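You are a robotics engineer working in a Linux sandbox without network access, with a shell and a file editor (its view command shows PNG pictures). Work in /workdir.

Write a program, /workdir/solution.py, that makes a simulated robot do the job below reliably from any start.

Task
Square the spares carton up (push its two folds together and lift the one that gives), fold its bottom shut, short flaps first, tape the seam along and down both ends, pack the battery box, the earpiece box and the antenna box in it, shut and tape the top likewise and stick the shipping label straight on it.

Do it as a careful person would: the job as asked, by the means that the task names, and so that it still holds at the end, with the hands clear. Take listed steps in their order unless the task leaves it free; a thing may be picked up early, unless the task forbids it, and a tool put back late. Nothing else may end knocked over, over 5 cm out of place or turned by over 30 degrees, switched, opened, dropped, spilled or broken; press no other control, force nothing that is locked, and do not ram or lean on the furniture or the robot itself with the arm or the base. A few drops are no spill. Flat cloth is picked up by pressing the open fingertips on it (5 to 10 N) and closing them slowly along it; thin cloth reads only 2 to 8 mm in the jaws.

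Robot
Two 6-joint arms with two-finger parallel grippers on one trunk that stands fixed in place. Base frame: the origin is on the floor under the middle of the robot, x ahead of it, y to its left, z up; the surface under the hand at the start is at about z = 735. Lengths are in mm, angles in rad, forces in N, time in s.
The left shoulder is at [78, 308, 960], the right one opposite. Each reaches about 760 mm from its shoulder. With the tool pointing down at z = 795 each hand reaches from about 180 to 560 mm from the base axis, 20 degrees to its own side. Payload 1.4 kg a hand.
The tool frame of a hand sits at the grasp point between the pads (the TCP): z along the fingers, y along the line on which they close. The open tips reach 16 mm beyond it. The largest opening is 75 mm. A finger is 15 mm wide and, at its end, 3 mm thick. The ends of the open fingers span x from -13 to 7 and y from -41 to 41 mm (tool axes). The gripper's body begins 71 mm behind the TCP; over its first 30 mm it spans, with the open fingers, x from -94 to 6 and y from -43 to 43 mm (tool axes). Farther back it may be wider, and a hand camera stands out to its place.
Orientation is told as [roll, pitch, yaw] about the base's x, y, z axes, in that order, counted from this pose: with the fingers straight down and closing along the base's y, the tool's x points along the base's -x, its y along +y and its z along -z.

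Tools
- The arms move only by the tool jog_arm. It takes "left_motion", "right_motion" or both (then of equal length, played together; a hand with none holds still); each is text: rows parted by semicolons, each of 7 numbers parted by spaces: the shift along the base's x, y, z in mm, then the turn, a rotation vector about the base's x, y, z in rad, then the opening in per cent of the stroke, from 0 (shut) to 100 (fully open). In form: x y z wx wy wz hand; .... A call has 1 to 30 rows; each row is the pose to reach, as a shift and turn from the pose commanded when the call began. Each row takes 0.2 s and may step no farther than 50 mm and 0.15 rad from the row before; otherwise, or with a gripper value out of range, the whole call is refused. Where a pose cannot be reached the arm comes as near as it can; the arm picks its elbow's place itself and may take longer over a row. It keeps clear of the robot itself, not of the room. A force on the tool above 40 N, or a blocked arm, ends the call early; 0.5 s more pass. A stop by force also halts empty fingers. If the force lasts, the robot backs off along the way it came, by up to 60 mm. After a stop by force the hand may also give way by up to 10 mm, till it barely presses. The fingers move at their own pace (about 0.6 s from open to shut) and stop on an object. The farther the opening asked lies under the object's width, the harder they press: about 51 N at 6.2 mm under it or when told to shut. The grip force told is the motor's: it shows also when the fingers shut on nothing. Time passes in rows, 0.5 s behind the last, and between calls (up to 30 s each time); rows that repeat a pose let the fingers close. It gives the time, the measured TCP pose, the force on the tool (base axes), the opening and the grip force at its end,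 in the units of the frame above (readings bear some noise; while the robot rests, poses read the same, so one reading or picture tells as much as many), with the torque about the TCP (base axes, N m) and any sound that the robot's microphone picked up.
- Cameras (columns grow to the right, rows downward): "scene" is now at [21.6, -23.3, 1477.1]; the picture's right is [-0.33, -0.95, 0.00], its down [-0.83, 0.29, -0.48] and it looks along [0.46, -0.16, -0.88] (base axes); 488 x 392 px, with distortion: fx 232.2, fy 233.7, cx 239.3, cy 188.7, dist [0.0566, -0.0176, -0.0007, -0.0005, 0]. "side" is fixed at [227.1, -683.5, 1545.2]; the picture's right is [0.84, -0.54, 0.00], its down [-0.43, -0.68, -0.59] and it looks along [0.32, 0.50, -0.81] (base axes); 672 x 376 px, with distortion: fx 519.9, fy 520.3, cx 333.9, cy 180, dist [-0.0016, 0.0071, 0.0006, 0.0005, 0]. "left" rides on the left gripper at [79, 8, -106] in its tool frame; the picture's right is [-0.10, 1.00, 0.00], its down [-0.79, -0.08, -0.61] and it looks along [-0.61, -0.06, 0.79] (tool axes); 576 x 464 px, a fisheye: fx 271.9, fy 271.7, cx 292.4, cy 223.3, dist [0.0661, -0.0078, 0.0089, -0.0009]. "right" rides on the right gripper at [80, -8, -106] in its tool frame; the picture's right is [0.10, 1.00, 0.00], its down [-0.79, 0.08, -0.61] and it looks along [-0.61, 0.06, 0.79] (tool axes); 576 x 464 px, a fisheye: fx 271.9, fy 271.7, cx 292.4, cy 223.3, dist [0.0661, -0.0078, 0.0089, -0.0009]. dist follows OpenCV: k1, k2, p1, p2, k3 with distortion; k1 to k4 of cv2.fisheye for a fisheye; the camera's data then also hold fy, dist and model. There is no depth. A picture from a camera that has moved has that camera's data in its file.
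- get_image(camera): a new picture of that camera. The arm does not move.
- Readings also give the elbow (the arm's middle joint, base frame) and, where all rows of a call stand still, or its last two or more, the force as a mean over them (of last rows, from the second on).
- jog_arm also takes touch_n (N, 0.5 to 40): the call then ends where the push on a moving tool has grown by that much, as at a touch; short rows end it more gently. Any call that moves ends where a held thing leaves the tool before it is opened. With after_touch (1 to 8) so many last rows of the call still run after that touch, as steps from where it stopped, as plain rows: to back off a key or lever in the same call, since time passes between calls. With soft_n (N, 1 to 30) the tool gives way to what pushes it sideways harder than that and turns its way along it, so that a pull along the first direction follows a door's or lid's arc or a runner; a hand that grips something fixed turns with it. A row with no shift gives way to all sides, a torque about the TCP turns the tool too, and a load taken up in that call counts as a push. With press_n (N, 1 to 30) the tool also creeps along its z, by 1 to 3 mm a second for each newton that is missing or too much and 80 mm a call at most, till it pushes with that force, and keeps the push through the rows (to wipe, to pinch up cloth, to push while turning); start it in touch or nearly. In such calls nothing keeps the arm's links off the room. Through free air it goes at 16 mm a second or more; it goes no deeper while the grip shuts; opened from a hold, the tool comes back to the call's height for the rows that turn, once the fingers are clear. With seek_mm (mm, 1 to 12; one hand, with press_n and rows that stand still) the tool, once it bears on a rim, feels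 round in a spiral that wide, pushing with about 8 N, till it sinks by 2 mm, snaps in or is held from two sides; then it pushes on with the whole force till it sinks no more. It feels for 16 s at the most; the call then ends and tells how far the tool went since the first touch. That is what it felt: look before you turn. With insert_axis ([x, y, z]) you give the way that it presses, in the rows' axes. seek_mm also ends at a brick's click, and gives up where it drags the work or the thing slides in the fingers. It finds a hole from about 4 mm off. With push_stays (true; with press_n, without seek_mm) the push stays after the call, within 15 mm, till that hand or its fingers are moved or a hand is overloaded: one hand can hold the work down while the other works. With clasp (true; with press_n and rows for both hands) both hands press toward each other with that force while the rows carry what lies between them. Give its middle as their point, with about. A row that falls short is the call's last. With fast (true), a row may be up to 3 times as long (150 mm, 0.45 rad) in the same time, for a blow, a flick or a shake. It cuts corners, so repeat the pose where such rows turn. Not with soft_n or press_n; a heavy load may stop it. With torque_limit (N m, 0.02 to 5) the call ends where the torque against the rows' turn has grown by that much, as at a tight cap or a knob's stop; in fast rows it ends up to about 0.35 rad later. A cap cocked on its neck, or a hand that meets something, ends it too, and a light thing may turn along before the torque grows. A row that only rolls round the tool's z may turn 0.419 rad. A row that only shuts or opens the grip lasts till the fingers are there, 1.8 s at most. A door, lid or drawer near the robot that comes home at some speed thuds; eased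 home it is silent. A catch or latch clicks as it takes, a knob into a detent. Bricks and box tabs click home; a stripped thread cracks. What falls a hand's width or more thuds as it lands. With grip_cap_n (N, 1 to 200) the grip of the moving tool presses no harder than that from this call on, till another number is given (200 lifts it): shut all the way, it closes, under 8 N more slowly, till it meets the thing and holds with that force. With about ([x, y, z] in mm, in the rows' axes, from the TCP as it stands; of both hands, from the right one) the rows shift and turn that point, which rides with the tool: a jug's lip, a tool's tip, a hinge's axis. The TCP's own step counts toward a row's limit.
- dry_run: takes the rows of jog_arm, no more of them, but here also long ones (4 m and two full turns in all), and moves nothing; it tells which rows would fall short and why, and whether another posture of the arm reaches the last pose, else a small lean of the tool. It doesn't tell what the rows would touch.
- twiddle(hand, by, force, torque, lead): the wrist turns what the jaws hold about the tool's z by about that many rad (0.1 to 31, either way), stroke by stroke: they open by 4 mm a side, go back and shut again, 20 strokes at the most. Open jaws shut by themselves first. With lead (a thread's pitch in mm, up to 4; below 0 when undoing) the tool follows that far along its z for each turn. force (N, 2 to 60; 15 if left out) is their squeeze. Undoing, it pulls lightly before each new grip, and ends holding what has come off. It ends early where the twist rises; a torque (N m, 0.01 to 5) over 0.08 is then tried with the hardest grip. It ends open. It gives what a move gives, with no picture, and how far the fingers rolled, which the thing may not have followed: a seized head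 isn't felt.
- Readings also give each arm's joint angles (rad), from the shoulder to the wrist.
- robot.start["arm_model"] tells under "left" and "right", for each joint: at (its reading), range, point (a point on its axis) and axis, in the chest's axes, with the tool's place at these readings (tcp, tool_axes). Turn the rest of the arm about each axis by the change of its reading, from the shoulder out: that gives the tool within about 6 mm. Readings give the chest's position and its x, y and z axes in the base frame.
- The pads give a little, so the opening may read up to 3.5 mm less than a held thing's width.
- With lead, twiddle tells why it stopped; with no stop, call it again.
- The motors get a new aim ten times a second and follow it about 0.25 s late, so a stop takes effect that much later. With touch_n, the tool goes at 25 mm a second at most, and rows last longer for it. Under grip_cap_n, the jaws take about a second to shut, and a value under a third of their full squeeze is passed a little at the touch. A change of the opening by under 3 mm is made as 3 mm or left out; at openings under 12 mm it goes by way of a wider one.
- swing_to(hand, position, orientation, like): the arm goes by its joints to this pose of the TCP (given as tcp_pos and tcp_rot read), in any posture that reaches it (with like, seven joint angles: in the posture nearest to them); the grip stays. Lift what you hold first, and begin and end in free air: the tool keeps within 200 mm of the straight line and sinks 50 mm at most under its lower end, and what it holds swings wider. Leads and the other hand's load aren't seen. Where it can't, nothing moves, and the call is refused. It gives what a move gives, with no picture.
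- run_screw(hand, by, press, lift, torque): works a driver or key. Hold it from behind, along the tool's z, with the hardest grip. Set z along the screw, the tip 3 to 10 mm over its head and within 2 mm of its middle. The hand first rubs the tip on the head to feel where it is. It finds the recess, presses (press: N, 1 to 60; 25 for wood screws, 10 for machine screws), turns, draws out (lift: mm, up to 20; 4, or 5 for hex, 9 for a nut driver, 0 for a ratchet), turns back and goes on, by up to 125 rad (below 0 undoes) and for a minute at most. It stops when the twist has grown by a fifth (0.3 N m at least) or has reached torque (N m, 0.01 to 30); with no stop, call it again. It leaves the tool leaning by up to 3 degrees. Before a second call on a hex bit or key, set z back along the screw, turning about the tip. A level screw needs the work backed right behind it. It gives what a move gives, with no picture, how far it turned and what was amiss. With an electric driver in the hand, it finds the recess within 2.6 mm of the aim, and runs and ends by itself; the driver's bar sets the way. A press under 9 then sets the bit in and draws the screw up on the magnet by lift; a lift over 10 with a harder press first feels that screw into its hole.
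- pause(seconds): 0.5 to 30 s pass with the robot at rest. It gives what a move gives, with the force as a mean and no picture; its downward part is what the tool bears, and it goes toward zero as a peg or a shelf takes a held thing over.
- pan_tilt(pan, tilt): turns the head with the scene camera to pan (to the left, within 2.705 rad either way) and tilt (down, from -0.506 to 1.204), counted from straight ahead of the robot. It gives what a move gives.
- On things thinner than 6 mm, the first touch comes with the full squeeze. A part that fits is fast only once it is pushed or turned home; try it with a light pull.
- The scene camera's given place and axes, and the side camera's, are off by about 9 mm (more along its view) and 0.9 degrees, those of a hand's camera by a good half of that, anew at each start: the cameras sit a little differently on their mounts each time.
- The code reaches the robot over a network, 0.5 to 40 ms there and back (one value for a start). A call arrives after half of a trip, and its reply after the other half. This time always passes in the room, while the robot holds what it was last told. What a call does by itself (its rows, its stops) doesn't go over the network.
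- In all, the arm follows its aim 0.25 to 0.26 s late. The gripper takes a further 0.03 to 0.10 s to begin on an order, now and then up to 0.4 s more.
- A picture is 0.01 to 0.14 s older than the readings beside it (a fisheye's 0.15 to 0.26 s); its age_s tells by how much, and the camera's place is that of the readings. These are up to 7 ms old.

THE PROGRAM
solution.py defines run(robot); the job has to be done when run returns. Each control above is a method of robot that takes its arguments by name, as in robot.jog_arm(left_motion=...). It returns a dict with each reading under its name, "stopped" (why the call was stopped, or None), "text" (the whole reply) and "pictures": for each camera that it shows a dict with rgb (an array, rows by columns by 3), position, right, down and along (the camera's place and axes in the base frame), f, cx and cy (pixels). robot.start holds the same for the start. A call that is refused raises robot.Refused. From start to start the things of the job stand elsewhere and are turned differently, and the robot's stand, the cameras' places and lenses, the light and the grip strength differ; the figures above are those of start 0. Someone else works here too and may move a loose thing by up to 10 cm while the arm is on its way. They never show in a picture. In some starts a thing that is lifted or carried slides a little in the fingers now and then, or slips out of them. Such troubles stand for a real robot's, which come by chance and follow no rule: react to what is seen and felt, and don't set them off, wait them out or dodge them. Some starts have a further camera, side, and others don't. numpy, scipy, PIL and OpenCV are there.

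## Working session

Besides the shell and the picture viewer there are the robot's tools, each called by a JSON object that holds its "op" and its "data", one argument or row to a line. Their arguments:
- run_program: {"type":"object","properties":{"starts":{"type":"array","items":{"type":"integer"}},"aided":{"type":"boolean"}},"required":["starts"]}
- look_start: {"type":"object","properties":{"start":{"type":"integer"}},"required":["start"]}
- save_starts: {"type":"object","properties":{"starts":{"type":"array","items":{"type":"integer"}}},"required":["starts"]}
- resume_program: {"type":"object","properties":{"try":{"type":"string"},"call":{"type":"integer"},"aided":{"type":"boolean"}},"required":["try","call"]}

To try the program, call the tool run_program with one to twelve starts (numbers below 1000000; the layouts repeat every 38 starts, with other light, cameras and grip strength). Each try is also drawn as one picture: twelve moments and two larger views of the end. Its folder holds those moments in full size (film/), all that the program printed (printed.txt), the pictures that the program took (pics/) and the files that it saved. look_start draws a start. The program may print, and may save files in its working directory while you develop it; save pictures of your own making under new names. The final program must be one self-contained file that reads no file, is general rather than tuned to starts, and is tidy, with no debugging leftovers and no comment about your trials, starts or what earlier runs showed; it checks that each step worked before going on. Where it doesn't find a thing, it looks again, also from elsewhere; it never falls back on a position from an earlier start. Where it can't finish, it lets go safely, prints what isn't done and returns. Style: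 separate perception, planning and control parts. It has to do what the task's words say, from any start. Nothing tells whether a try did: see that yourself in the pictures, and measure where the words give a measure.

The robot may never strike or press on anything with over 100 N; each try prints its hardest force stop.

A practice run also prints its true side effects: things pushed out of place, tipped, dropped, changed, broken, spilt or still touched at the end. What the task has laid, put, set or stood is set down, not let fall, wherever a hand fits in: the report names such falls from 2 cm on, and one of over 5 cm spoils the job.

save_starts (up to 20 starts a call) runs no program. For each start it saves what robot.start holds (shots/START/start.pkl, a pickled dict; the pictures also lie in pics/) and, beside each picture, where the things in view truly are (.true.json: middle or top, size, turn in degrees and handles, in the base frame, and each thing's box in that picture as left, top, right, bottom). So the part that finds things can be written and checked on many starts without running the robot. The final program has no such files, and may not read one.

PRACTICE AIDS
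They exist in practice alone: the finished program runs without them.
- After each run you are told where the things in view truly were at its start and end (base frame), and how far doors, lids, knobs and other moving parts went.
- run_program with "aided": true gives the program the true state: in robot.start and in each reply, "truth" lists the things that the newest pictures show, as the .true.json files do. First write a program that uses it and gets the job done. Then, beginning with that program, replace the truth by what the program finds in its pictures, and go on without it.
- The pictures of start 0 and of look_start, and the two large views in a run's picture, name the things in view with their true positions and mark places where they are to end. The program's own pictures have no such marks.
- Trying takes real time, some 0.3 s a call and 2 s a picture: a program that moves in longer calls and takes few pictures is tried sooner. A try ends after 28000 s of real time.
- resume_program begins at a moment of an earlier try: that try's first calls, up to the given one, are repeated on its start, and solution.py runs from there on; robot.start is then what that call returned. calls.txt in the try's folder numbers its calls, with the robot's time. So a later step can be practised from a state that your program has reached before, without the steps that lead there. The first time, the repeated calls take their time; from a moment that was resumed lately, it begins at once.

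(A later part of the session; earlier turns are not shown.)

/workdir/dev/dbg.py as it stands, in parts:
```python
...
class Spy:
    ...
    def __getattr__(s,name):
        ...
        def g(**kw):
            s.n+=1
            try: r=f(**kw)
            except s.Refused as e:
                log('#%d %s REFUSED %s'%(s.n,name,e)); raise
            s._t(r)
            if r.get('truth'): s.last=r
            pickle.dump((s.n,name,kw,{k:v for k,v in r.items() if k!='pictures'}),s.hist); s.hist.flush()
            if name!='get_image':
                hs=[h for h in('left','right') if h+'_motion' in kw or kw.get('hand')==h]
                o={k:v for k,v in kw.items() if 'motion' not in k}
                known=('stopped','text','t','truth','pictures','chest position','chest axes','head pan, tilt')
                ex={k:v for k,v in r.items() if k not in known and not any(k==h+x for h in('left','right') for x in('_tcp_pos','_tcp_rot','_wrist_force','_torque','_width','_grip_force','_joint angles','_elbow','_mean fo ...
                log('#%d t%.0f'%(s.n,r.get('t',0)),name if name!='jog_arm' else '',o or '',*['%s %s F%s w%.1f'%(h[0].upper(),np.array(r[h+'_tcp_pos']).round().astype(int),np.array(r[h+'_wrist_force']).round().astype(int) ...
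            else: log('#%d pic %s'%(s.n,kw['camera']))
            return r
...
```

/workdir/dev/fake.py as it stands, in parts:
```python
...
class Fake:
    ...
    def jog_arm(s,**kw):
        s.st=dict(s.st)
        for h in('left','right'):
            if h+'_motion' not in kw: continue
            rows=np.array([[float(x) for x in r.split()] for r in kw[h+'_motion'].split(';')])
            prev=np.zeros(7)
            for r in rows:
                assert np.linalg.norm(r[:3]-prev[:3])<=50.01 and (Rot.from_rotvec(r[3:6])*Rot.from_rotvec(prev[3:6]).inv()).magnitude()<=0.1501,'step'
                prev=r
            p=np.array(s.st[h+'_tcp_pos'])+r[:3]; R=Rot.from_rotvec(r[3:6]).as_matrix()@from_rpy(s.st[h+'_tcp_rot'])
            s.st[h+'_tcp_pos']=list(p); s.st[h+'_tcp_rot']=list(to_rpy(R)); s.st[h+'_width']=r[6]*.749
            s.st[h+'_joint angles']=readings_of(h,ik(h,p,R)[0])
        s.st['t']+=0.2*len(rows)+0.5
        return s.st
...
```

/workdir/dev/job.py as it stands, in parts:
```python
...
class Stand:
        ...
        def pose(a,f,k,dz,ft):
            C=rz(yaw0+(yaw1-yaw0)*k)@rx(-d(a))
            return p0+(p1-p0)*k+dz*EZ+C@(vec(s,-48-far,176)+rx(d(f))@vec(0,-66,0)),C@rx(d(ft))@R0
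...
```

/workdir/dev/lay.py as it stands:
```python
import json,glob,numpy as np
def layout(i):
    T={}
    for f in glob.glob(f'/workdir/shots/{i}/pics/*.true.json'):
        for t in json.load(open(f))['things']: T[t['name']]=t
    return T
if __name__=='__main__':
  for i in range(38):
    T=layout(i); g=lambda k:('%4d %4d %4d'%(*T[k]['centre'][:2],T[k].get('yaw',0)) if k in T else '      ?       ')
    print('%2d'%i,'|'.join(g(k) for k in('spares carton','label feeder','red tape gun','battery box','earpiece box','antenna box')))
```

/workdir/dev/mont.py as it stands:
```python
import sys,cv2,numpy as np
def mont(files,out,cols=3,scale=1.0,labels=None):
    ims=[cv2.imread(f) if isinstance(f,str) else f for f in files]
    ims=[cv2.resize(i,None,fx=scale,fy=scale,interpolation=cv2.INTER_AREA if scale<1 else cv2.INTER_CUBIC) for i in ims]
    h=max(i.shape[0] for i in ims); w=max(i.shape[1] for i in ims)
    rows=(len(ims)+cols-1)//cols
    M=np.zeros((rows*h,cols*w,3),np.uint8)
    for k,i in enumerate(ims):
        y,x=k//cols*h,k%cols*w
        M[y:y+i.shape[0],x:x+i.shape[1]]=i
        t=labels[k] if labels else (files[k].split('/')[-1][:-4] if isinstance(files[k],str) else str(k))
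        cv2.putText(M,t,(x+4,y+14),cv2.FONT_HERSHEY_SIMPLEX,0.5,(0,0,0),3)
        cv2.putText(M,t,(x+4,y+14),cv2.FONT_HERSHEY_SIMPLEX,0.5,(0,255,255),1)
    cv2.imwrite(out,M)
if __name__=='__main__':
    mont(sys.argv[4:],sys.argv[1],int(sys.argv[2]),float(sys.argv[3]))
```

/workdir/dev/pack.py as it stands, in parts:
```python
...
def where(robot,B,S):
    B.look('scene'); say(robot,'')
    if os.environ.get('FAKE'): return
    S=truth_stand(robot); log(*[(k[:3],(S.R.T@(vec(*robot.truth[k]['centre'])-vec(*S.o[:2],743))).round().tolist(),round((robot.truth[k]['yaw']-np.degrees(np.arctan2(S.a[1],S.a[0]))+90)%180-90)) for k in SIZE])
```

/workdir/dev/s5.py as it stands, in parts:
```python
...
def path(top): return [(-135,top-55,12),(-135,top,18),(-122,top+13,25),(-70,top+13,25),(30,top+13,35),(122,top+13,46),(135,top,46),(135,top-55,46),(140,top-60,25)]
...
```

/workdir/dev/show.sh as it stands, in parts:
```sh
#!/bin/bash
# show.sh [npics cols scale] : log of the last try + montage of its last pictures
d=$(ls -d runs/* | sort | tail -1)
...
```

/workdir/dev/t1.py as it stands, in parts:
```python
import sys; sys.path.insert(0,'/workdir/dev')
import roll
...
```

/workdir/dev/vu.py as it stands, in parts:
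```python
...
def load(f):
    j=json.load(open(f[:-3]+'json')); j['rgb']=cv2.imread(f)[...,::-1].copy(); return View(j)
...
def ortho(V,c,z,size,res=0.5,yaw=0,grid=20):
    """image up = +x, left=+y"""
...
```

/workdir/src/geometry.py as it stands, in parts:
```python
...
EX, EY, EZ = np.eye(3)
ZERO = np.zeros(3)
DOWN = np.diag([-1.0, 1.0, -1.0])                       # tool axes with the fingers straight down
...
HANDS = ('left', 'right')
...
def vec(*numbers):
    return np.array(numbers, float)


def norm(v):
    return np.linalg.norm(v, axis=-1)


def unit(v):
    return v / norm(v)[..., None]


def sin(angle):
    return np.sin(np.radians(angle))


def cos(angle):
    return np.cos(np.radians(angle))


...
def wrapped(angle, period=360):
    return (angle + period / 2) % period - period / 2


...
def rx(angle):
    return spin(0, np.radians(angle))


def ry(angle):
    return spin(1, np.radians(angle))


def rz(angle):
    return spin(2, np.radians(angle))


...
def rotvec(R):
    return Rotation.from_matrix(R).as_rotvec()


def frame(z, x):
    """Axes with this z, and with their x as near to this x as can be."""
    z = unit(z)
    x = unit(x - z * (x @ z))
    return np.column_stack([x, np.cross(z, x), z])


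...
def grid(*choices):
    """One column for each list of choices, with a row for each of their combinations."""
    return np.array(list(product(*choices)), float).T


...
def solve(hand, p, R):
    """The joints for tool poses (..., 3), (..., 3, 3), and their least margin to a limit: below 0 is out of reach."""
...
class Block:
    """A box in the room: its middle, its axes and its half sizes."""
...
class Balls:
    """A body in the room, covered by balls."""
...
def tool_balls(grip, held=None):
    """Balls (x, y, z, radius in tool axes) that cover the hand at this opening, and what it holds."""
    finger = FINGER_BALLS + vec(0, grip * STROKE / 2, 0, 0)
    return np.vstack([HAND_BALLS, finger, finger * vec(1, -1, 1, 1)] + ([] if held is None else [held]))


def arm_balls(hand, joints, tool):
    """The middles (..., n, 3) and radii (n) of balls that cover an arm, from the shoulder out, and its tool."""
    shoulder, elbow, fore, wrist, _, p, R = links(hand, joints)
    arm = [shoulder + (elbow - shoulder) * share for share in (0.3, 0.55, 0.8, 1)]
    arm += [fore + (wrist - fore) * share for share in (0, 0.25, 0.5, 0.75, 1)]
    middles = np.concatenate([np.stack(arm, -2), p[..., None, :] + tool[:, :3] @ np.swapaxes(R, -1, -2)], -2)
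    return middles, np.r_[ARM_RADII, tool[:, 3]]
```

View /workdir/v/a.png

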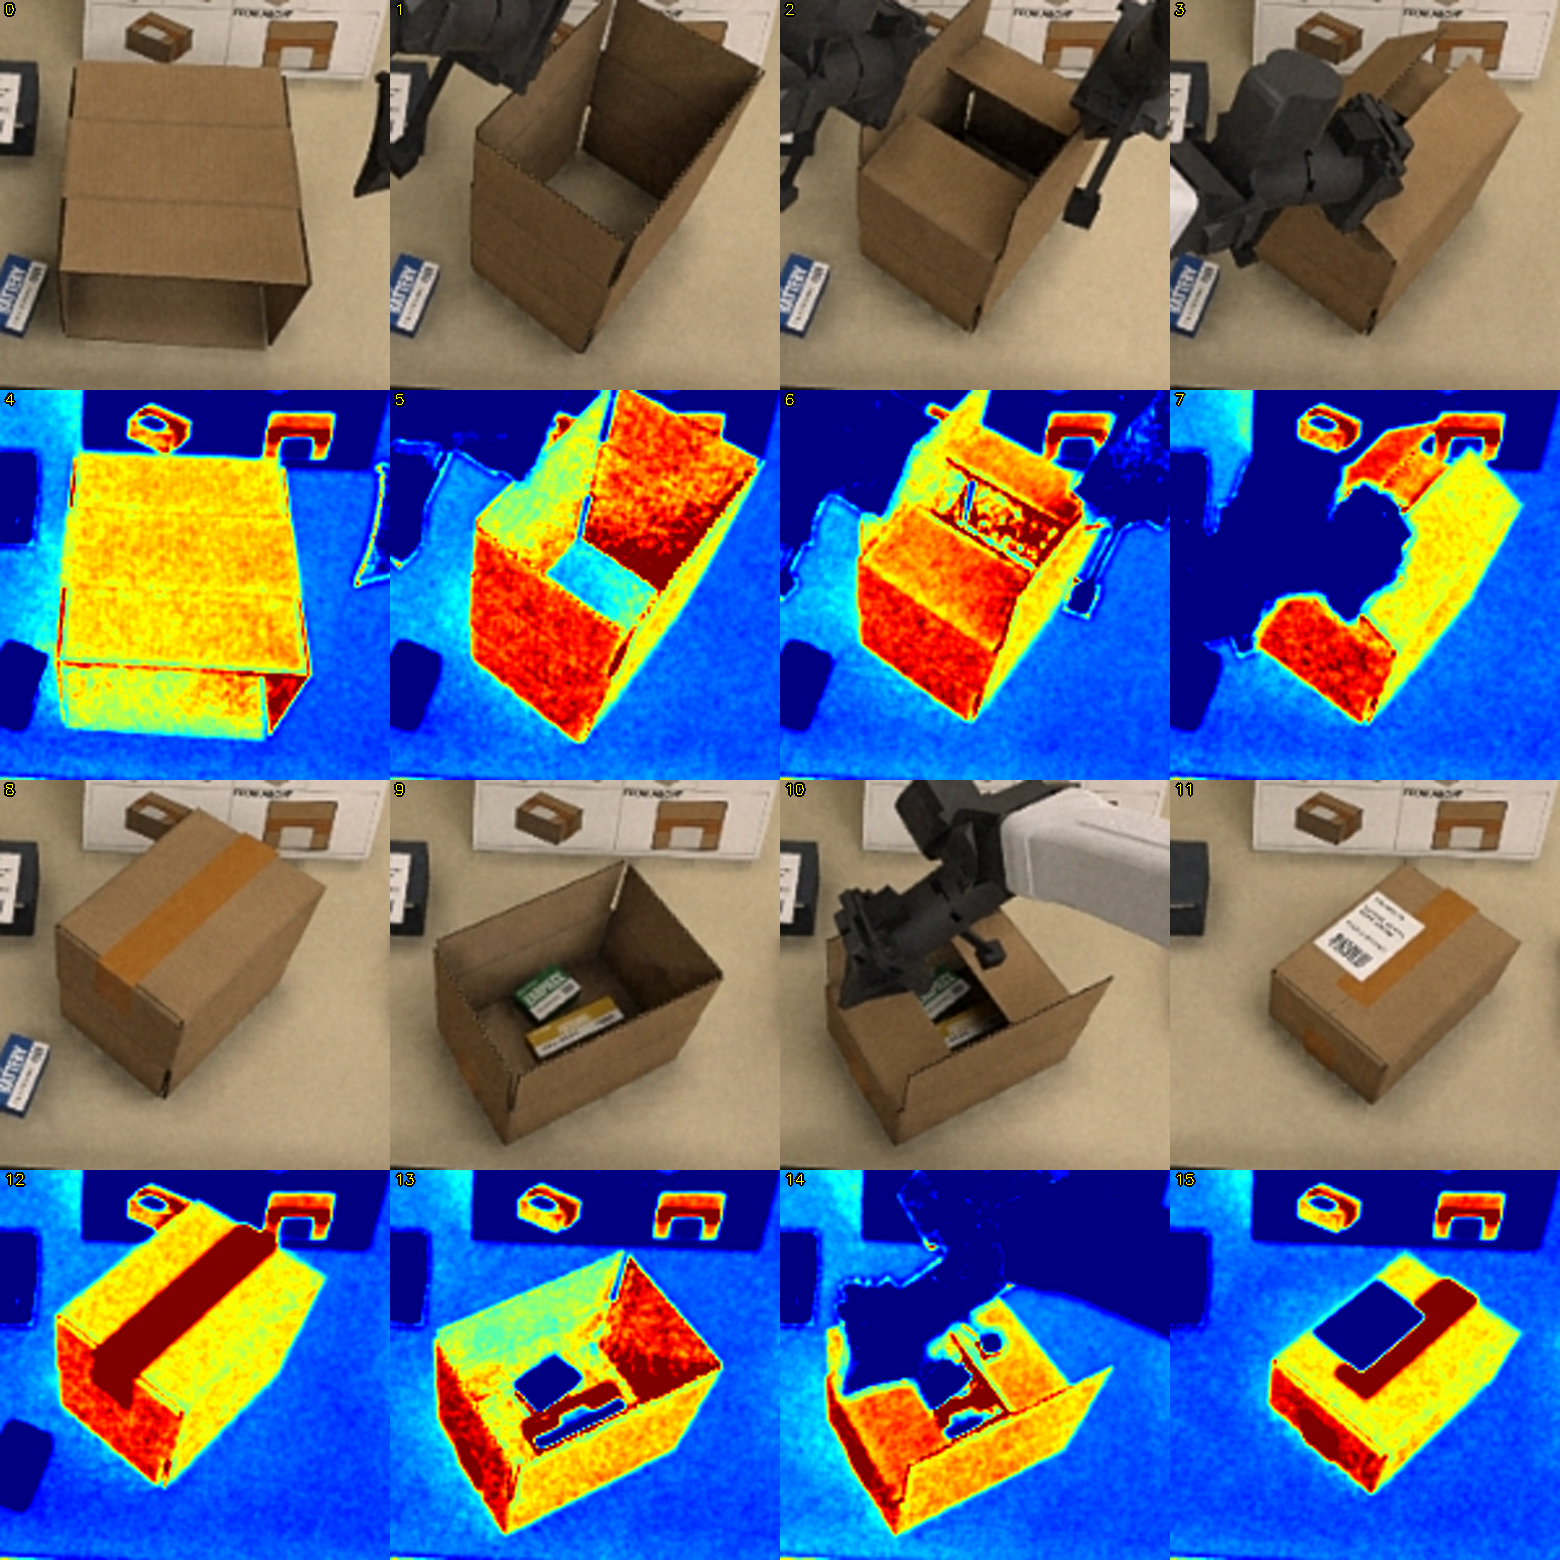

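```bash
cd /workdir/src; cat > things.py <<'E'
from geometry import *

# ======================================================================================================================
# The things of the job
# ======================================================================================================================

TABLE = 735.0
HALF_LONG, HALF_WIDE, FLAP = 123.5, 88.5, 85.0          # the carton's outside
RIM_BOTTOM_UP, RIM_UPRIGHT = 920.0, 836.0               # height of the upper flaps' creases
SIDES = {'left': -EX, 'right': EX, 'front': -EY, 'back': EY}
SHORT_FLAPS, LONG_FLAPS = ('right', 'left'), ('back', 'front')
BOX_SIZES = {'battery box': (90, 52, 28), 'earpiece box': (70, 50, 32), 'antenna box': (120, 34, 26)}
LABEL_LONG, LABEL_WIDE, FEEDER_TOP = 114.0, 76.0, 810.0


def sheet(corner, one_way, other_way):
    return np.array([corner, corner + one_way, corner + one_way + other_way, corner + other_way])


@dataclass(frozen=True)
class Placed:
    """A thing's place on the table. Its own axes are a (along it), b (across it) and z."""
    x: float
    y: float
    yaw: float

    @property
    def xy(self):
        return vec(self.x, self.y)

    @property
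    def R(self):
        return rz(self.yaw)

    @property
    def a(self):
        return self.R[:, 0]

    @property
    def b(self):
        return self.R[:, 1]

    @property
    def origin(self):
        return vec(self.x, self.y, TABLE)

    def at(self, along, across=0.0, up=0.0):
        return self.world(vec(along, across, up))

    def world(self, points):
        return self.origin + points @ self.R.T

    def local(self, points):
        return (points - self.origin) @ self.R

    def put(self, spot):
        return replace(self, x=spot.x, y=spot.y, yaw=spot.yaw)

    def toward(self, spot, share):
        x, y = self.xy + (spot.xy - self.xy) * share
        return replace(self, x=x, y=y, yaw=self.yaw + wrapped(spot.yaw - self.yaw) * share)

    def near(self, spot, distance, angle):
        return norm(self.xy - spot.xy) < distance and abs(wrapped(self.yaw - spot.yaw)) < angle

    def block(self, middle, half):
        return Block(self.at(*middle), self.R, half)

    def faces(self):
        return np.concatenate([block.faces() for block in self.blocks()])


@dataclass(frozen=True)
class Table(Placed):
    """The table, placed by its front left corner."""

    def faces(self):
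        return self.world(sheet(ZERO, 300 * EX, -800 * EY))[None]

    def blocks(self):
        return [self.block((450, -900, -35), (450, 900, 35))]

    def inside(self, points):
        """How far points lie from the front and left edges."""
        local = self.local(points)
        return np.minimum(local[..., 0], -local[..., 1])


@dataclass(frozen=True)
class Leaflet(Placed):
    """The leaflet, placed by the middle of its foot; it leans back along a."""

    def faces(self):
        return self.world(sheet(-210 * EY, 420 * EY, vec(67, 0, 132)))[None]

    def blocks(self):
        return [Block(self.at(93, 0, 120), self.R @ ry(27), (30, 210, 150))]


@dataclass(frozen=True)
class Feeder(Placed):
    """The label feeder, placed by the middle of the label that it offers at its end toward -a."""

    def blocks(self):
        return [self.block((26, 0, 37.5), (59, 60, 37.5))]


@dataclass(frozen=True)
class Label(Placed):
    z: float = FEEDER_TOP

    def faces(self):
        corner = vec(-LABEL_LONG / 2, -LABEL_WIDE / 2, self.z - TABLE)
        return self.world(sheet(corner, LABEL_LONG * EX, LABEL_WIDE * EY))[None]

    def blocks(self):
        return [self.block((0, 0, self.z - TABLE), (LABEL_LONG / 2, LABEL_WIDE / 2, 1))]


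@dataclass(frozen=True)
class Box(Placed):
    name: str = ''
    floor: float = TABLE

    @property
    def size(self):
        return vec(*BOX_SIZES[self.name])

    def blocks(self):
        return [self.block((0, 0, self.floor - TABLE + self.size[2] / 2), self.size / 2)]


@dataclass(frozen=True)
class Gun(Placed):
    """The tape gun, lying on its side; a points from the handle to the roller and b to the roll and the blade."""
    MIDDLE = 29.0
    ROLL, ROLLER, HANDLE = vec(31, 7.5, 0), vec(140, -49.5, 0), vec(-93, -17, 0)
    GRIP, BALANCE, WEIGHT = vec(-54, -17, -4), vec(33, -5, 0), 5.4
    BALLS = vec((31, 7.5, 0, 58), (140, -49.5, 15, 14), (140, -49.5, -15, 14), (120, -35, 15, 18), (120, -35, -15, 18),
                (92, -25, 0, 30), (-90, -17, 0, 18), (-115, -17, 0, 18), (-140, -17, 0, 18))

    @property
    def origin(self):
        return vec(self.x, self.y, TABLE + self.MIDDLE)

    def blocks(self):
        return [self.block(self.HANDLE, (60, 11, 16)), self.block(self.ROLL, (50, 50, self.MIDDLE)),
                self.block((112, -35, 0), (42, 28, self.MIDDLE))]

    def faces(self):
        """The handle and the roll."""
        rim = self.ROLL + 24 * EZ + 55 * rz(np.arange(14) * 30.0)[:, :, 0]
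        top = [[self.ROLL + 24 * EZ, *rim[i:i + 3]] for i in range(0, 12, 2)]
        side = [sheet(rim[i], rim[i + 1] - rim[i], -48 * EZ) for i in range(12)]
        return np.concatenate([self.blocks()[0].faces(), self.world(np.array(top + side))])


@dataclass(frozen=True)
class Tube(Placed):
    """The carton as it lies, placed by the middle of the long wall on the table; its top flaps point along b.

    Its short walls lean toward a and rise by the angle: that is 2 when it is flat and 90 when it is square.
    """
    angle: float = 2.0
    HALF_FLOOR, WALL, HALF_DEEP = 120.0, 170.0, 136.0

    def section(self):
        """The corners of its outside, from the fold at -a round by the table."""
        rise = vec(cos(self.angle), 0, sin(self.angle)) * self.WALL + vec(0, 0, 7)
        foot = vec(self.HALF_FLOOR + 3 * sin(self.angle), 0, 0)
        return np.array([-foot, foot, foot + rise, -foot + rise])

    def faces(self):
        corners = self.section() - self.HALF_DEEP * EY
        sides = np.roll(corners, -1, 0) - corners
        return self.world(np.array([sheet(c, side, 2 * self.HALF_DEEP * EY) for c, side in zip(corners, sides)]))

    def blocks(self):
        low, high = self.section().min(0), self.section().max(0)
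        return [self.block((low + high) / 2, (high - low) / 2 + self.HALF_DEEP * EY)]


@dataclass(frozen=True)
class Carton(Placed):
    """The carton as it stands, placed by the middle of its rim, with the angles of its upper flaps.

    A flap stands up at 0 and lies flat at 90. The skew turns the short walls out of square.
    """
    rim: float = RIM_BOTTOM_UP
    skew: float = 0.0
    left: float = 0.0
    right: float = 0.0
    front: float = 0.0
    back: float = 0.0

    @property
    def origin(self):
        return vec(self.x, self.y, self.rim)

    def crease(self, side):
        """The middle of a flap's crease, axes there (outward, along it, up), and its half length."""
        short = side in SHORT_FLAPS
        outward = self.R @ rz(self.skew * short) @ SIDES[side]
        reach = self.R @ rz(self.skew * (not short)) @ SIDES[side] * ((HALF_LONG if short else HALF_WIDE) - 2)
        middle = self.origin + reach + (-2 if short else 2) * EZ
        return middle, frame(EZ, outward), HALF_WIDE if short else HALF_LONG

    def wall(self, side):
        middle, R, half = self.crease(side)
        height = middle[2] - TABLE
        return Block(middle - height / 2 * EZ, R, (2, half, height / 2))

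    def flap(self, side):
        middle, R, half = self.crease(side)
        R = R @ ry(-getattr(self, side))
        return Block(middle + R[:, 2] * FLAP / 2, R, (2, half - 4, FLAP / 2))

    def blocks(self, without=()):
        return [part(side) for side in SIDES if side not in without for part in (self.wall, self.flap)]

    def body(self):
        """The carton up to its rim, as one block."""
        height = self.rim + 4 - TABLE
        return self.block((0, 0, 4 - height / 2), (HALF_LONG, HALF_WIDE, height / 2))

    def faces(self):
        return np.array([block.faces()[1] for block in self.blocks()])

    def shut(self):
        return replace(self, left=90, right=90, front=90, back=90)
E
cat > perception.py <<'E'
from things import *

# ======================================================================================================================
# Perception
# ======================================================================================================================


def ramp(value, low, high):
    return np.clip((value - low) / (high - low), 0, 1)


def first_hits(start, rays, faces):
    """For each ray, the number of the first face that it meets (-1 for none) and how far away that is."""
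    normals = unit(np.cross(faces[:, 1] - faces[:, 0], faces[:, 3] - faces[:, 0]))
    slope = rays @ normals.T
    ranges = ((faces[:, 0] - start) * normals).sum(-1) / np.where(np.abs(slope) < 1e-9, 1e-9, slope)
    inward = np.cross(normals[:, None], np.roll(faces, -1, 1) - faces)
    margins = np.einsum('rk,fek->rfe', rays, inward) * ranges[..., None] + ((start - faces) * inward).sum(-1)
    ranges = np.where((margins >= 0).all(-1) & (ranges > 0), ranges, np.inf)
    return np.where(np.isfinite(ranges.min(1)), ranges.argmin(1), -1), ranges.min(1)


class Camera:
    """Maps between the pixels of one picture and the base frame."""

    def __init__(self, data, mount=None):
        u, _, vt = np.linalg.svd(np.column_stack([data['right'], data['down'], data['along']]))
        shift, turn = mount or (ZERO, np.eye(3))
        self.position, self.R = vec(*data['position']) + u @ vt @ shift, u @ vt @ turn
        self.focus, self.centre = vec(data['f'], data.get('fy', data['f'])), vec(data['cx'], data['cy'])
        self.k = vec(*data.get('dist', [0] * 5))
        self.fisheye = data.get('model') == 'fisheye'

    def project(self, points):
        seen, k = (points - self.position) @ self.R, self.k
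        if self.fisheye:
            r = norm(seen[..., :2]) + 1e-9
            angle = np.minimum(np.arctan2(r, seen[..., 2]), 1.7)
            plane = seen[..., :2] * (angle * np.polyval([*k[3::-1], 1], angle ** 2) / r)[..., None]
        else:
            x, y = np.moveaxis(seen[..., :2] / np.maximum(seen[..., 2:], 1e-3), -1, 0)
            r2 = np.minimum(x * x + y * y, 3.5)
            gain = np.polyval([k[4], k[1], k[0], 1], r2)
            plane = np.stack([x * gain + 2 * k[2] * x * y + k[3] * (r2 + 2 * x * x),
                              y * gain + 2 * k[3] * x * y + k[2] * (r2 + 2 * y * y)], -1)
        return plane * self.focus + self.centre

    def onto(self, points, z):
        """Where the rays through these points meet the level plane at z."""
        rays = points - self.position
        return self.position + rays * ((z - self.position[2]) / np.minimum(rays[..., 2], -1e-3))[..., None]


class Picture:
    """A picture with its camera, the arms that hide parts of it, and its colours as they differ from the table's."""

    def __init__(self, data, arms, mount=None):
        self.camera, self.arms = Camera(data, mount), arms
        self.rgb = np.asarray(data['rgb'], np.float32)
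        logs = np.log(cv2.GaussianBlur(self.rgb, (0, 0), 0.6) + 4)
        shades = np.dstack([logs[..., 0] - logs[..., 1], logs[..., 1] - logs[..., 2], logs[..., 1]])
        self.red, self.yellow, self.light = np.moveaxis(shades - self.table_shade(shades), -1, 0)

    def table_shade(self, shades):
        """The table is the brightest warm colour in the middle of the work."""
        points = grid(range(330, 660, 8), range(-600, 170, 8), [TABLE]).T
        seen = self.sample(shades, points[self.shows(points)])
        if len(seen) < 50:
            seen = shades.reshape(-1, 3)
        warm = seen[seen[:, 1] >= np.percentile(seen[:, 1], 40)]
        low, high = np.percentile(warm[:, 2], (70, 95))
        return np.median(warm[(warm[:, 2] >= low) & (warm[:, 2] <= high)], 0).astype(np.float32)

    def paint(self, colour):
        """For each pixel, how much it has of this colour, from 0 to 1."""
        red, yellow, light = self.red, self.yellow, self.light
        brown = 3.25 * red + 4.05 * yellow
        return {
            'brown': lambda: ramp(brown - 0.8 * np.clip(light, -0.3, 0.2), 0.45, 0.95) * ramp(red, 0, 0.05),
            'tape': lambda: ramp(brown, 1.9, 2.6) * ramp(red, 0.15, 0.22),
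            'white': lambda: ramp(-brown, 0.3, 0.7) * ramp(light, -0.5, -0.25),
            'dark': lambda: ramp(-light, 0.6, 1.0),
            'table': lambda: ramp(light, -0.5, -0.25),
            'platform': lambda: ramp(-yellow, 0.1, 0.25) * ramp(-light, 0.3, 0.6),
            'gun': lambda: ramp(red, 0.22, 0.38),
            'battery box': lambda: ramp(-yellow, 0.35, 0.55) * ramp(-red, 0.2, 0.35) * ramp(light, -1.6, -1.2),
            'earpiece box': lambda: ramp(-red, 0.25, 0.4) * ramp(yellow, -0.2, -0.05),
            'antenna box': lambda: ramp(yellow, 0.35, 0.6) * ramp(yellow - 2.5 * red, 0.1, 0.3),
            'not table': lambda: np.maximum(ramp(np.hypot(red, yellow), 0.1, 0.22), ramp(-light, 0.5, 0.9)),
        }[colour]().astype(np.float32)

    def at(self, image, pixels):
        flat = pixels.reshape(-1, 2).astype(np.float32)
        rows = np.resize(flat, (len(flat) // 1000 + 1, 1000, 2))
        values = cv2.remap(image, rows, None, cv2.INTER_LINEAR, borderMode=cv2.BORDER_REPLICATE)
        return values.reshape(-1, *image.shape[2:])[:len(flat)].reshape(pixels.shape[:-1] + image.shape[2:])

    def sample(self, image, points):
        return self.at(image, self.camera.project(points))

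    def shows(self, points):
        """Which points lie in the picture with no arm before them."""
        pixels = self.camera.project(points)
        framed = ((pixels > 2) & (pixels < vec(*self.rgb.shape[1::-1]) - 3)).all(-1)
        rays, to_balls = points - self.camera.position, self.arms.middles - self.camera.position
        ranges = norm(rays)[..., None]
        along = np.clip((rays / ranges) @ to_balls.T, 0, ranges)
        squares = (to_balls ** 2).sum(-1) - 2 * along * ((rays / ranges) @ to_balls.T) + along ** 2
        return framed & (squares > self.arms.radii ** 2).all(-1)

    def locate(self, thing, evidence, reach, yaws, cell=4.0):
        """The place within reach where the thing's outline covers the most evidence; also that for each cell."""
        z = thing.faces()[..., 2].mean()
        shadows = [self.camera.onto(replace(thing, yaw=yaw).faces(), z)[..., :2] for yaw in yaws]
        low, high = np.min(shadows, (0, 1, 2)) - cell, np.max(shadows, (0, 1, 2)) + cell
        steps, size = int(reach / cell), np.ceil((high - low) / cell).astype(int)
        xs, ys = (low[i] + cell * np.arange(-steps, size[i] + steps) for i in (0, 1))
        cells = np.stack(np.broadcast_arrays(xs[None], ys[:, None], z), -1)
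        plan = (self.sample(evidence, cells) * self.shows(cells)).astype(np.float32)
        best = -np.inf, thing, 0.0
        for yaw, shadow in zip(yaws, shadows):
            mask = np.zeros(size[::-1], np.uint8)
            for face in shadow:
                cv2.fillConvexPoly(mask, np.round((face - low) / cell * 8).astype(np.int32), 1, shift=3)
            scores = cv2.matchTemplate(plan, mask.astype(np.float32), cv2.TM_CCORR)
            row, column = np.unravel_index(scores.argmax(), scores.shape)
            if scores.max() > best[0]:
                found = replace(thing, x=thing.x + cell * (column - steps), y=thing.y + cell * (row - steps), yaw=yaw)
                best = scores.max(), found, scores.max() / mask.sum()
        return best[1:]

    def edges(self, faces, spacing):
        """Points on the faces' edges that can be seen, as (face, corner, share of the way to the next corner).

        Also the direction across each edge in the picture, outward on the outline, and which ones are on the outline.
        """
        sides = np.roll(faces, -1, 1) - faces
        counts = np.maximum(norm(sides) / spacing, 1).astype(int)
        marks = np.array([(f, c, (i + 0.5) / n) for (f, c), n in np.ndenumerate(counts) for i in range(n)])
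        face, corner, share = marks[:, 0].astype(int), marks[:, 1].astype(int), marks[:, 2:]
        points, start = faces[face, corner] + share * sides[face, corner], self.camera.position
        rays, ranges = unit(points - start), norm(points - start)
        aside = unit(np.cross(rays, sides[face, corner]) + 1e-9) * 2.5 / self.camera.focus[0]
        one, other = (first_hits(start, unit(rays + sign * aside), faces)[0] for sign in (1, -1))
        normals = unit(np.cross(sides[:, 0], sides[:, 1]))
        outline = (one < 0) != (other < 0)
        folded = (one >= 0) & (other >= 0) & (np.abs((normals[one] * normals[other]).sum(-1)) < 0.9)
        keep = (outline | folded) & (first_hits(start, rays, faces)[1] > ranges - 8) & self.shows(points)
        pixels = self.camera.project(points)
        across = self.camera.project(points + aside * (ranges * np.where(one < 0, 1, -1))[:, None]) - pixels
        along = unit(self.camera.project(points + 0.01 * sides[face, corner]) - pixels + 1e-9)
        across = unit(across - along * (across * along).sum(-1, keepdims=True) + 1e-9)
        return (face[keep], corner[keep], share[keep]), across[keep], outline[keep]

    def snap(self, pixels, across, outline, paint, reach):
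        """How far across from each pixel the best edge lies, and how clear it is, from 0 to 1."""
        offsets = np.arange(-reach - 2, reach + 2.1, 0.5)
        along = across[:, ::-1] * vec(1, -1)
        probes = pixels[:, None] + offsets[:, None] * across[:, None]
        colours = np.mean([self.at(self.rgb, probes + k * along[:, None]) for k in (-1, 0, 1)], 0)
        steps = norm(colours[:, 2:] - colours[:, :-2])[:, 2:-2] / (colours.mean((1, 2))[:, None] + 30)
        painted = self.at(paint, probes)
        falls = np.where(outline[:, None], ramp(painted[:, 1:-7] - painted[:, 7:-1], 0.1, 0.5), 0.6)
        peaks = (steps[:, 1:-1] >= steps[:, :-2]) & (steps[:, 1:-1] >= steps[:, 2:])
        clear = ramp(steps[:, 1:-1], 0.03, 0.12) * falls * peaks
        offsets = offsets[4:-4]
        best = (clear * np.sqrt(steps[:, 1:-1]) * np.exp(-(offsets / reach) ** 2)).argmax(1)
        rows = np.arange(len(best))
        before, peak, after = (steps[rows, best + k] for k in (0, 1, 2))
        return offsets[best] + 0.25 * np.clip((after - before) / (2 * peak - before - after + 1e-9), -1, 1), clear[rows, best]

    def refine(self, thing, paint, spreads, reaches=(4, 3, 2, 1.5), spacing=7.0):
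        """Fits the named fields of a thing to the edges in the picture; each may stray by about its spread.

        Gives the thing, and how many points of its outline show and which share of these lies on an edge.
        """
        names, spread = list(spreads), vec(*spreads.values())
        first = values = vec(*(getattr(thing, name) for name in names))

        def varied(v):
            return replace(thing, **dict(zip(names, v.tolist())))

        def pixels_of(v):
            faces = varied(v).faces()
            return self.camera.project(faces[face, corner] * (1 - share) + faces[face, (corner + 1) % 4] * share)

        for reach in reaches:
            (face, corner, share), across, outline = self.edges(varied(values).faces(), spacing)
            if outline.sum() < 4:
                return thing, 0, 0.0
            pixels = pixels_of(values)
            offsets, clear = self.snap(pixels, across, outline, paint, reach)
            slopes = np.column_stack([((pixels_of(values + step) - pixels) * across).sum(-1) / step.sum()
                                      for step in np.diag(0.02 * spread)])
            change = np.zeros(len(names))
            for _ in range(5):
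                weights = clear / (1 + ((offsets - slopes @ change) / (0.3 * reach)) ** 2)
                change = np.linalg.solve((slopes.T * weights) @ slopes + np.diag(spread ** -2),
                                         (slopes.T * weights) @ offsets + (first - values) / spread ** 2)
            values = values + change
        on_edge = (np.abs(offsets - slopes @ change) < 1) & (clear > 0.3)
        return varied(values), outline.sum(), on_edge[outline].mean()


@dataclass(frozen=True)
class Deck:
    """The top of the robot's own platform, as it seems to lie to a camera that sits a little off its told pose."""
    eye: np.ndarray
    x: float = 0.0
    y: float = 0.0
    z: float = 0.0
    roll: float = 0.0
    pitch: float = 0.0
    yaw: float = 0.0
    TOP = sheet(vec(168, -390, 893), 780 * EY, -220 * EX)

    @property
    def turn(self):
        return rz(self.yaw) @ ry(self.pitch) @ rx(self.roll)

    def faces(self):
        return (self.eye + (self.TOP - self.eye + vec(self.x, self.y, self.z)) @ self.turn.T)[None]
E
cat > /workdir/dev/vs.py <<'E'
"""vision test helpers"""
import sys,glob,json,pickle,os
sys.path[:0]=['/workdir/src','/workdir/dev']
from perception import *
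from mont import mont
from lay import layout
np.set_printoptions(precision=1,suppress=True,linewidth=200)
def pose_of(st,h): return vec(*st[h+'_tcp_pos']),Rotation.from_euler('xyz',st[h+'_tcp_rot']).as_matrix()@DOWN
def arms_of(st):
    M=[];Rr=[]
    for h in HANDS:
        m,r=arm_balls(h,solve(h,*pose_of(st,h))[0],tool_balls(st[h+'_width']/.75)); M.append(m); Rr.append(r+np.r_[[22]*9,[12]*(len(r)-9)])
    return Balls(np.concatenate(M),np.concatenate(Rr))
def shot(i,cam='scene'):
    st=pickle.load(open(f'/workdir/shots/{i}/start.pkl','rb')); return st['pictures'][cam],st
def draw(P,things,scale=3,box=None):
    im=cv2.resize(P.rgb.astype(np.uint8)[...,::-1],None,fx=scale,fy=scale,interpolation=cv2.INTER_CUBIC)
    for t in things:
        F=t.faces(); (f,c,s),ac,ol=P.edges(F,7.); px=P.camera.project(F[f,c]*(1-s)+F[f,(c+1)%4]*s)
        for p,o in zip(px,ol): cv2.circle(im,tuple((((p+.5)*scale-.5)*4).round().astype(int).tolist()),4,(0,255,0) if o else (255,255,0),-1,cv2.LINE_AA,2)
    if box is not None: x0,y0,x1,y1=[int(max(v,0)*scale) for v in box]; im=im[y0:y1,x0:x1]
    return im
E
cat > /tmp/t.py <<'E'
import sys; sys.path[:0]=['/workdir/dev']
from vs import *
rows=[]
for i in range(58):
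    data,st=shot(i); P=Picture(data,arms_of(st)); out=[]
    lum=P.sample
    # profiles across the four edges
    def edge(pts,n):
        pts=pts[P.shows(pts)]
        if len(pts)<8: return np.nan
        t=np.arange(-30,30.1,.5); prof=np.median(P.sample(P.rgb,pts[:,None]+t[:,None]*n),0); g=norm(prof[4:]-prof[:-4]); return t[2:-2][g.argmax()]
    rows.append([168+edge(grid([168],range(-100,100,5),[893]).T,EX),-52-edge(grid([-52],list(range(-220,-90,5))+list(range(90,220,5)),[893]).T,-EX),390+edge(grid(range(-40,160,5),[390],[893]).T,EY),-390-edge(grid(range(-40,160,5),[-390],[893]).T,-EY)])
rows=np.array(rows); print(np.nanmedian(rows,0),np.nanstd(rows,0),np.isfinite(rows).sum(0)); print(np.nanmedian(rows[:,0]-rows[:,1]),np.nanmedian(rows[:,2]-rows[:,3]),np.nanstd(rows[:,0]-rows[:,1]))
print(rows[:12])
E
python3 /tmp/t.py
```

```text
[ 160.8  -70.   406.5 -407.2] [16.9 14.2 12.7 12.3] [58 45 42 52]
229.0 811.75 22.049394605501888
[[ 152.   -71.     nan -389. ]
 [ 158.5    nan  414.     nan]
 [ 155.   -73.   416.5 -399. ]
 [ 146.5  -53.5    nan -401.5]
 [ 163.5  -62.5  404.  -407.5]
 [ 194.     nan  413.  -400. ]
 [ 139.     nan    nan    nan]
 [ 167.5  -32.   419.  -407. ]
 [ 197.   -66.5    nan -396. ]
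 [ 191.5  -81.   392.5 -414.5]
 [ 172.5  -57.   419.  -397.5]
 [ 158.5  -72.5    nan -410.5]]
```

```bash
cd /workdir; python3 - <<'E'
import sys; sys.path.insert(0,'/workdir/dev')
from vu import *
ims=[]
for i in (15,35,10,27,45,52):
    V=load(f'/workdir/shots/{i}/pics/000_scene.png')
    ims.append(ortho(V,(50,0),893,(400,960),res=1.1,grid=100))
mont(ims,'/workdir/v/a.png',2,1.0)
E
```

```text
(no output)
```

View /workdir/v/a.png

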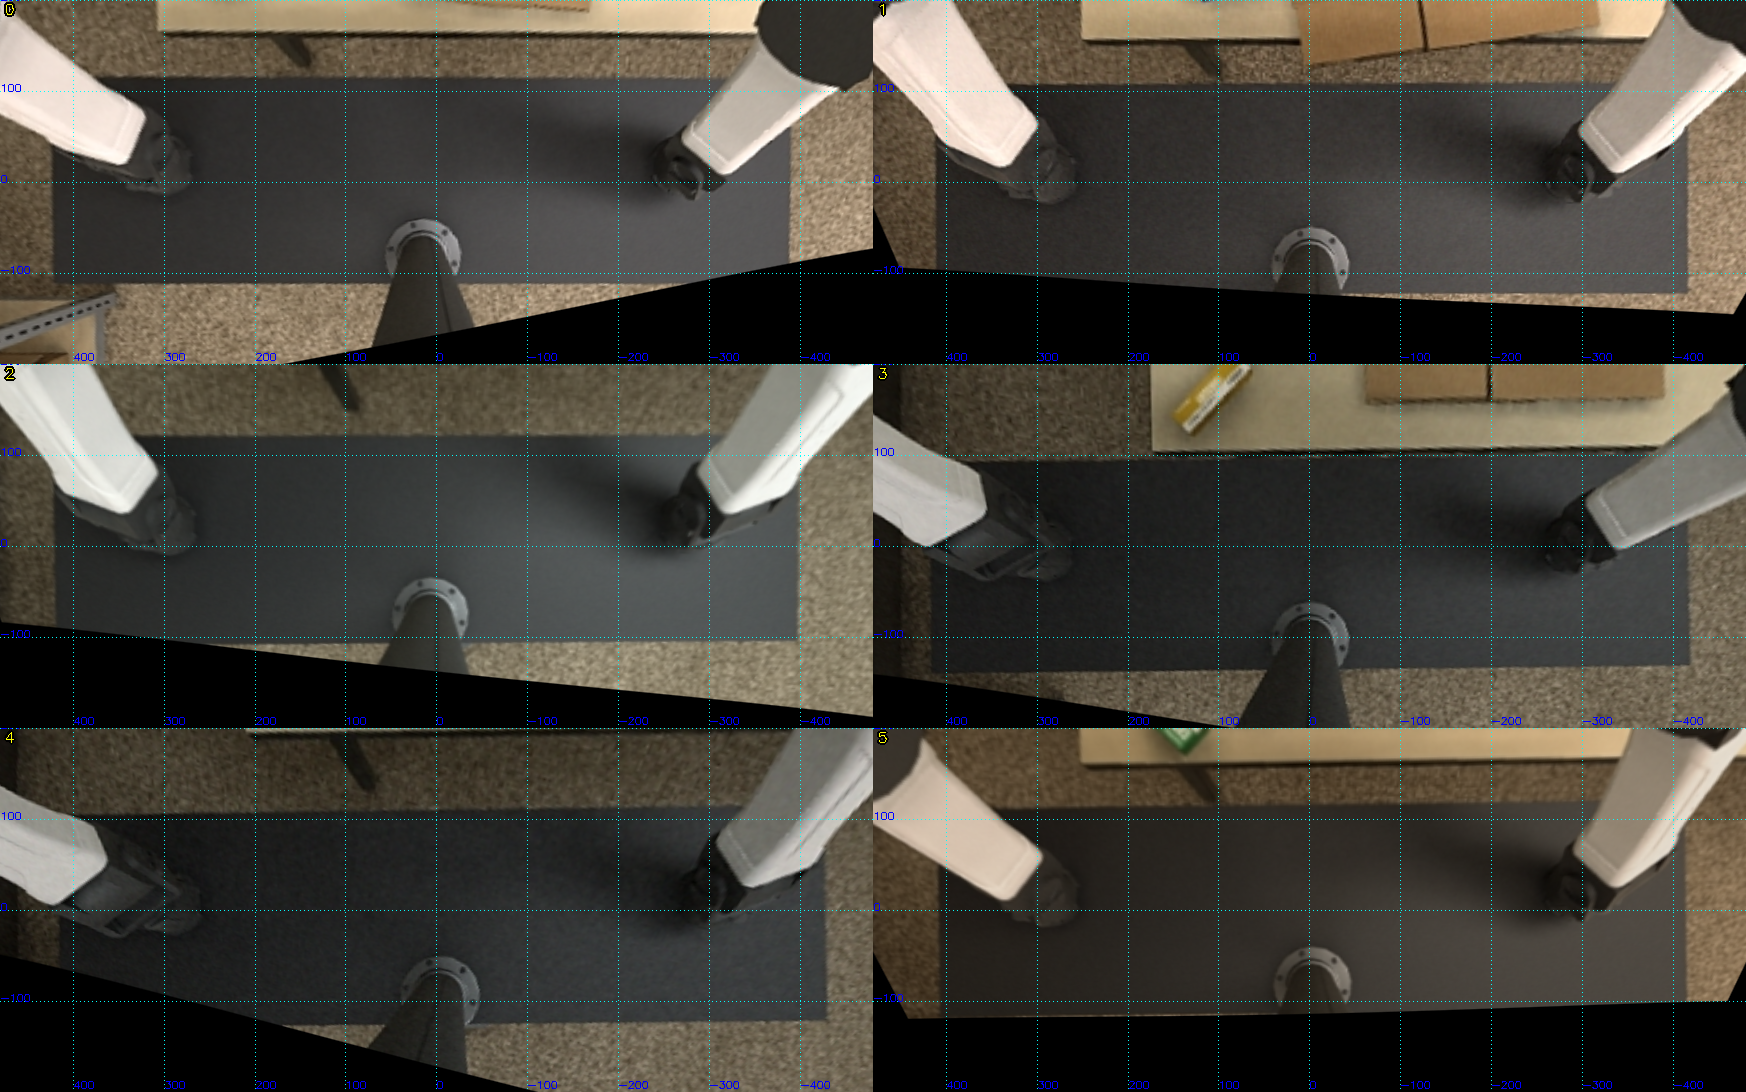

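```bash
cd /workdir/src; sed -i 's/TOP = sheet(vec(168, -390, 893), 780 \* EY, -220 \* EX)/TOP = sheet(vec(155, -400, 912), 800 * EY, -220 * EX)/' perception.py
cat >> perception.py <<'E'


def find_mount(picture):
    """How the head camera really sits, as a shift and a turn in its own axes; None if the platform doesn't show."""
    camera, paint = picture.camera, picture.paint('platform')
    deck, _ = picture.locate(Deck(camera.position), paint - 0.5, 48, (-2, -1, 0, 1, 2))
    spreads = dict(x=9, y=9, z=11, roll=0.9, pitch=0.9, yaw=0.9)
    deck, shown, fitting = picture.refine(deck, paint, spreads, (6, 5, 4, 3, 2, 1.5), 5.0, Deck(camera.position))
    if shown < 150 or fitting < 0.6:
        return None
    return -camera.R.T @ vec(deck.x, deck.y, deck.z), camera.R.T @ deck.turn.T @ camera.R


def find_box(picture, guess, reach):
    hue, other = picture.paint(guess.name), picture.paint('not table')
    near_hue = cv2.dilate(hue, np.ones((1 + picture.span(guess, 40),) * 2))
    box, cover = picture.locate(guess, hue + other * near_hue - 0.6, reach, range(0, 180, 10))
    box, shown, fitting = picture.refine(box, other, dict(x=10, y=10, yaw=10), spacing=4.0)
    return box if cover > 0.15 and shown > 25 and fitting > 0.5 else None


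def find_feeder(picture, guess, reach):
    white, dark = picture.paint('white'), picture.paint('dark')
    feeder, cover = picture.locate(guess, dark + 0.6 * white - 0.55, reach, range(-45, 46, 10))
    label, _ = picture.locate(Label(feeder.x, feeder.y, 0), white - 0.3, 40, range(-48, 49, 6), 3.0)
    label, shown, fitting = picture.refine(label, white, dict(x=10, y=10, yaw=10), spacing=4.0)
    return feeder.put(label) if cover > 0.1 and shown > 40 and fitting > 0.5 else None
E
python3 - <<'E'
import re
s=open('/workdir/src/perception.py').read()
s=s.replace("spacing=7.0):\n        \"\"\"Fits the named fields of a thing to the edges in the picture; each may stray by about its spread.",
 "spacing=7.0, expected=None):\n        \"\"\"Fits the named fields of a thing to the edges in the picture; each may stray by about its spread.")
s=s.replace("first = values = vec(*(getattr(thing, name) for name in names))","values, first = (vec(*(getattr(one, name) for name in names)) for one in (thing, expected or thing))")
s=s.replace("    def shows(self, points):",'''    def span(self, thing, length):
        """The pixels that a length covers at a thing's place."""
        return int(length * self.camera.focus[0] / norm(thing.origin - self.camera.position))

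    def shows(self, points):''')
open('/workdir/src/perception.py','w').write(s)
E
cat > /tmp/t.py <<'E'
import sys,time; sys.path[:0]=['/workdir/dev']
from vs import *
E=[];ims=[]
for i in range(58):
    t0=time.time(); data,st=shot(i); A=arms_of(st); P=Picture(data,A); m=find_mount(P); T=layout(i)
    if m is None: print(i,'no mount'); continue
    P=Picture(data,A,m); out=''; got=[]
    for k in BOX_SIZES:
        b=find_box(P,Box(470,110,0,k),280); t=T[k]
        if b is None: out+=' %s none%d'%(k[:3],P.shows(vec(*t['centre']))); continue
        e=vec(b.x-t['centre'][0],b.y-t['centre'][1],wrapped(b.yaw-t['yaw'],180)); out+=' %s %s'%(k[:3],e.round().astype(int)); E.append(e); got.append(b)
    f=find_feeder(P,Feeder(640,130,0),200); t=T['shipping label']
    if f is None: out+=' lab none%d'%P.shows(vec(*t['centre']))
    else: out+=' lab %s'%vec(f.x-t['centre'][0],f.y-t['centre'][1],wrapped(f.yaw-t['yaw']-90,180)).round().astype(int)
    if i<30: print(i,m[0].round(),np.degrees(rotvec(m[1])).round(1),out,'%.1f'%(time.time()-t0))
E=np.array(E); print(np.median(E,0),1.48*np.median(abs(E-np.median(E,0)),0),len(E))
E
python3 /tmp/t.py
```

```text
0 [ 6. -8. -4.] [0.5 0.8 0. ]  bat [ 3 -4  0] ear [ 3 -5  0] ant none1 lab none1 0.3
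1 no mount
2 [-5. -1.  0.] [0.3 0.6 0.2]  bat none1 ear none0 ant none1 lab none0 0.2
3 [-1. -7. -0.] [ 0.7 -0.  -0.5]  bat none1 ear none1 ant [ 6 -4  0] lab none1 0.2
4 [-7. -8. -6.] [-0.9  0.3 -0.2]  bat none1 ear none1 ant [-1 -2  0] lab none1 0.2
5 no mount
6 no mount
7 no mount
8 [  1.  -7. -14.] [ 0.1  0.  -0.8]  bat none1 ear none1 ant none0 lab none1 0.2
9 [ 2. -8. -2.] [0.8 0.1 0.8]  bat none1 ear [ 2 -8 -1] ant [  1 -12   4] lab none1 0.4
10 [8. 5. 0.] [-0.6  0.8 -0.2]  bat [ 6 -5  1] ear [ 7 -5 -1] ant none1 lab none1 0.2
11 [ 7. -1.  9.] [-0.  -0.1 -0.1]  bat [ 7 -5  0] ear [ 8 -3  0] ant [ 6 -4  1] lab none1 0.4
12 [ 3. -5.  5.] [ 0.2 -0.4 -0.5]  bat none1 ear [ 9 -4  0] ant [ 6 -5  1] lab none1 0.2
13 [  1.  -7. -12.] [ 0.1 -0.3  0.2]  bat [ 2 -6  0] ear [ 0 -6 -2] ant [-2  0  8] lab none1 0.2
14 no mount
15 [ 3.  3. -2.] [-0.3  0.2 -0.2]  bat [9 9 0] ear [10 11  1] ant [ 6 10 -1] lab none0 0.3
16 [ 4. -4.  2.] [0.7 0.4 0.4]  bat [ 0 -8  0] ear [  0 -10   1] ant [ 2 -8 -1] lab none1 0.3
17 [1. 2. 3.] [-0.1 -0.3  0.4]  bat [ 6 -6  0] ear [ 7 -6  2] ant [ 6 -5  0] lab none1 0.3
18 [-1. -7.  2.] [ 0.6 -0.3  0.1]  bat [ 5 -4  1] ear [ 5 -4 -1] ant [ 5 -4  0] lab none1 0.4
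19 [-10.  -2.  18.] [ 0.8 -0.1  1.1]  bat none1 ear none1 ant none1 lab [-83 269  68] 0.3
20 [ 1. -3. -2.] [ 0.1  0.2 -0.7]  bat [5 6 1] ear [5 7 0] ant [ 3 11  1] lab none1 0.3
21 [ 2. -4.  2.] [ 0.2 -0.2 -0.1]  bat [ 6 -5  0] ear [ 5 -4  1] ant [ 6 -4  0] lab none1 0.3
22 [ 8. -5. -6.] [-0.1 -0.1 -0.3]  bat [ 5 -5  0] ear none0 ant none1 lab none1 0.2
23 [ 4. -7. -5.] [ 0.3 -0.3 -1.2]  bat [ 5 -4  1] ear [ 5 -4  0] ant none1 lab none1 0.2
24 no mount
25 [-4. -5.  4.] [ 0.6 -0.2  0.9]  bat [8 3 0] ear [8 1 0] ant [6 1 0] lab none1 0.3
26 no mount
27 [-0. -8. 14.] [0.2 0.2 0.5]  bat [ 5  1 -1] ear [5 1 2] ant none1 lab none1 0.3
28 [-1. -9.  0.] [0.9 0.1 0.7]  bat [ 3  1 -1] ear [4 1 0] ant none1 lab none1 0.3
29 no mount
31 no mount
38 no mount
53 no mount
[ 4.7 -4.4 -0. ] [3.4 2.2 0.8] 92
```

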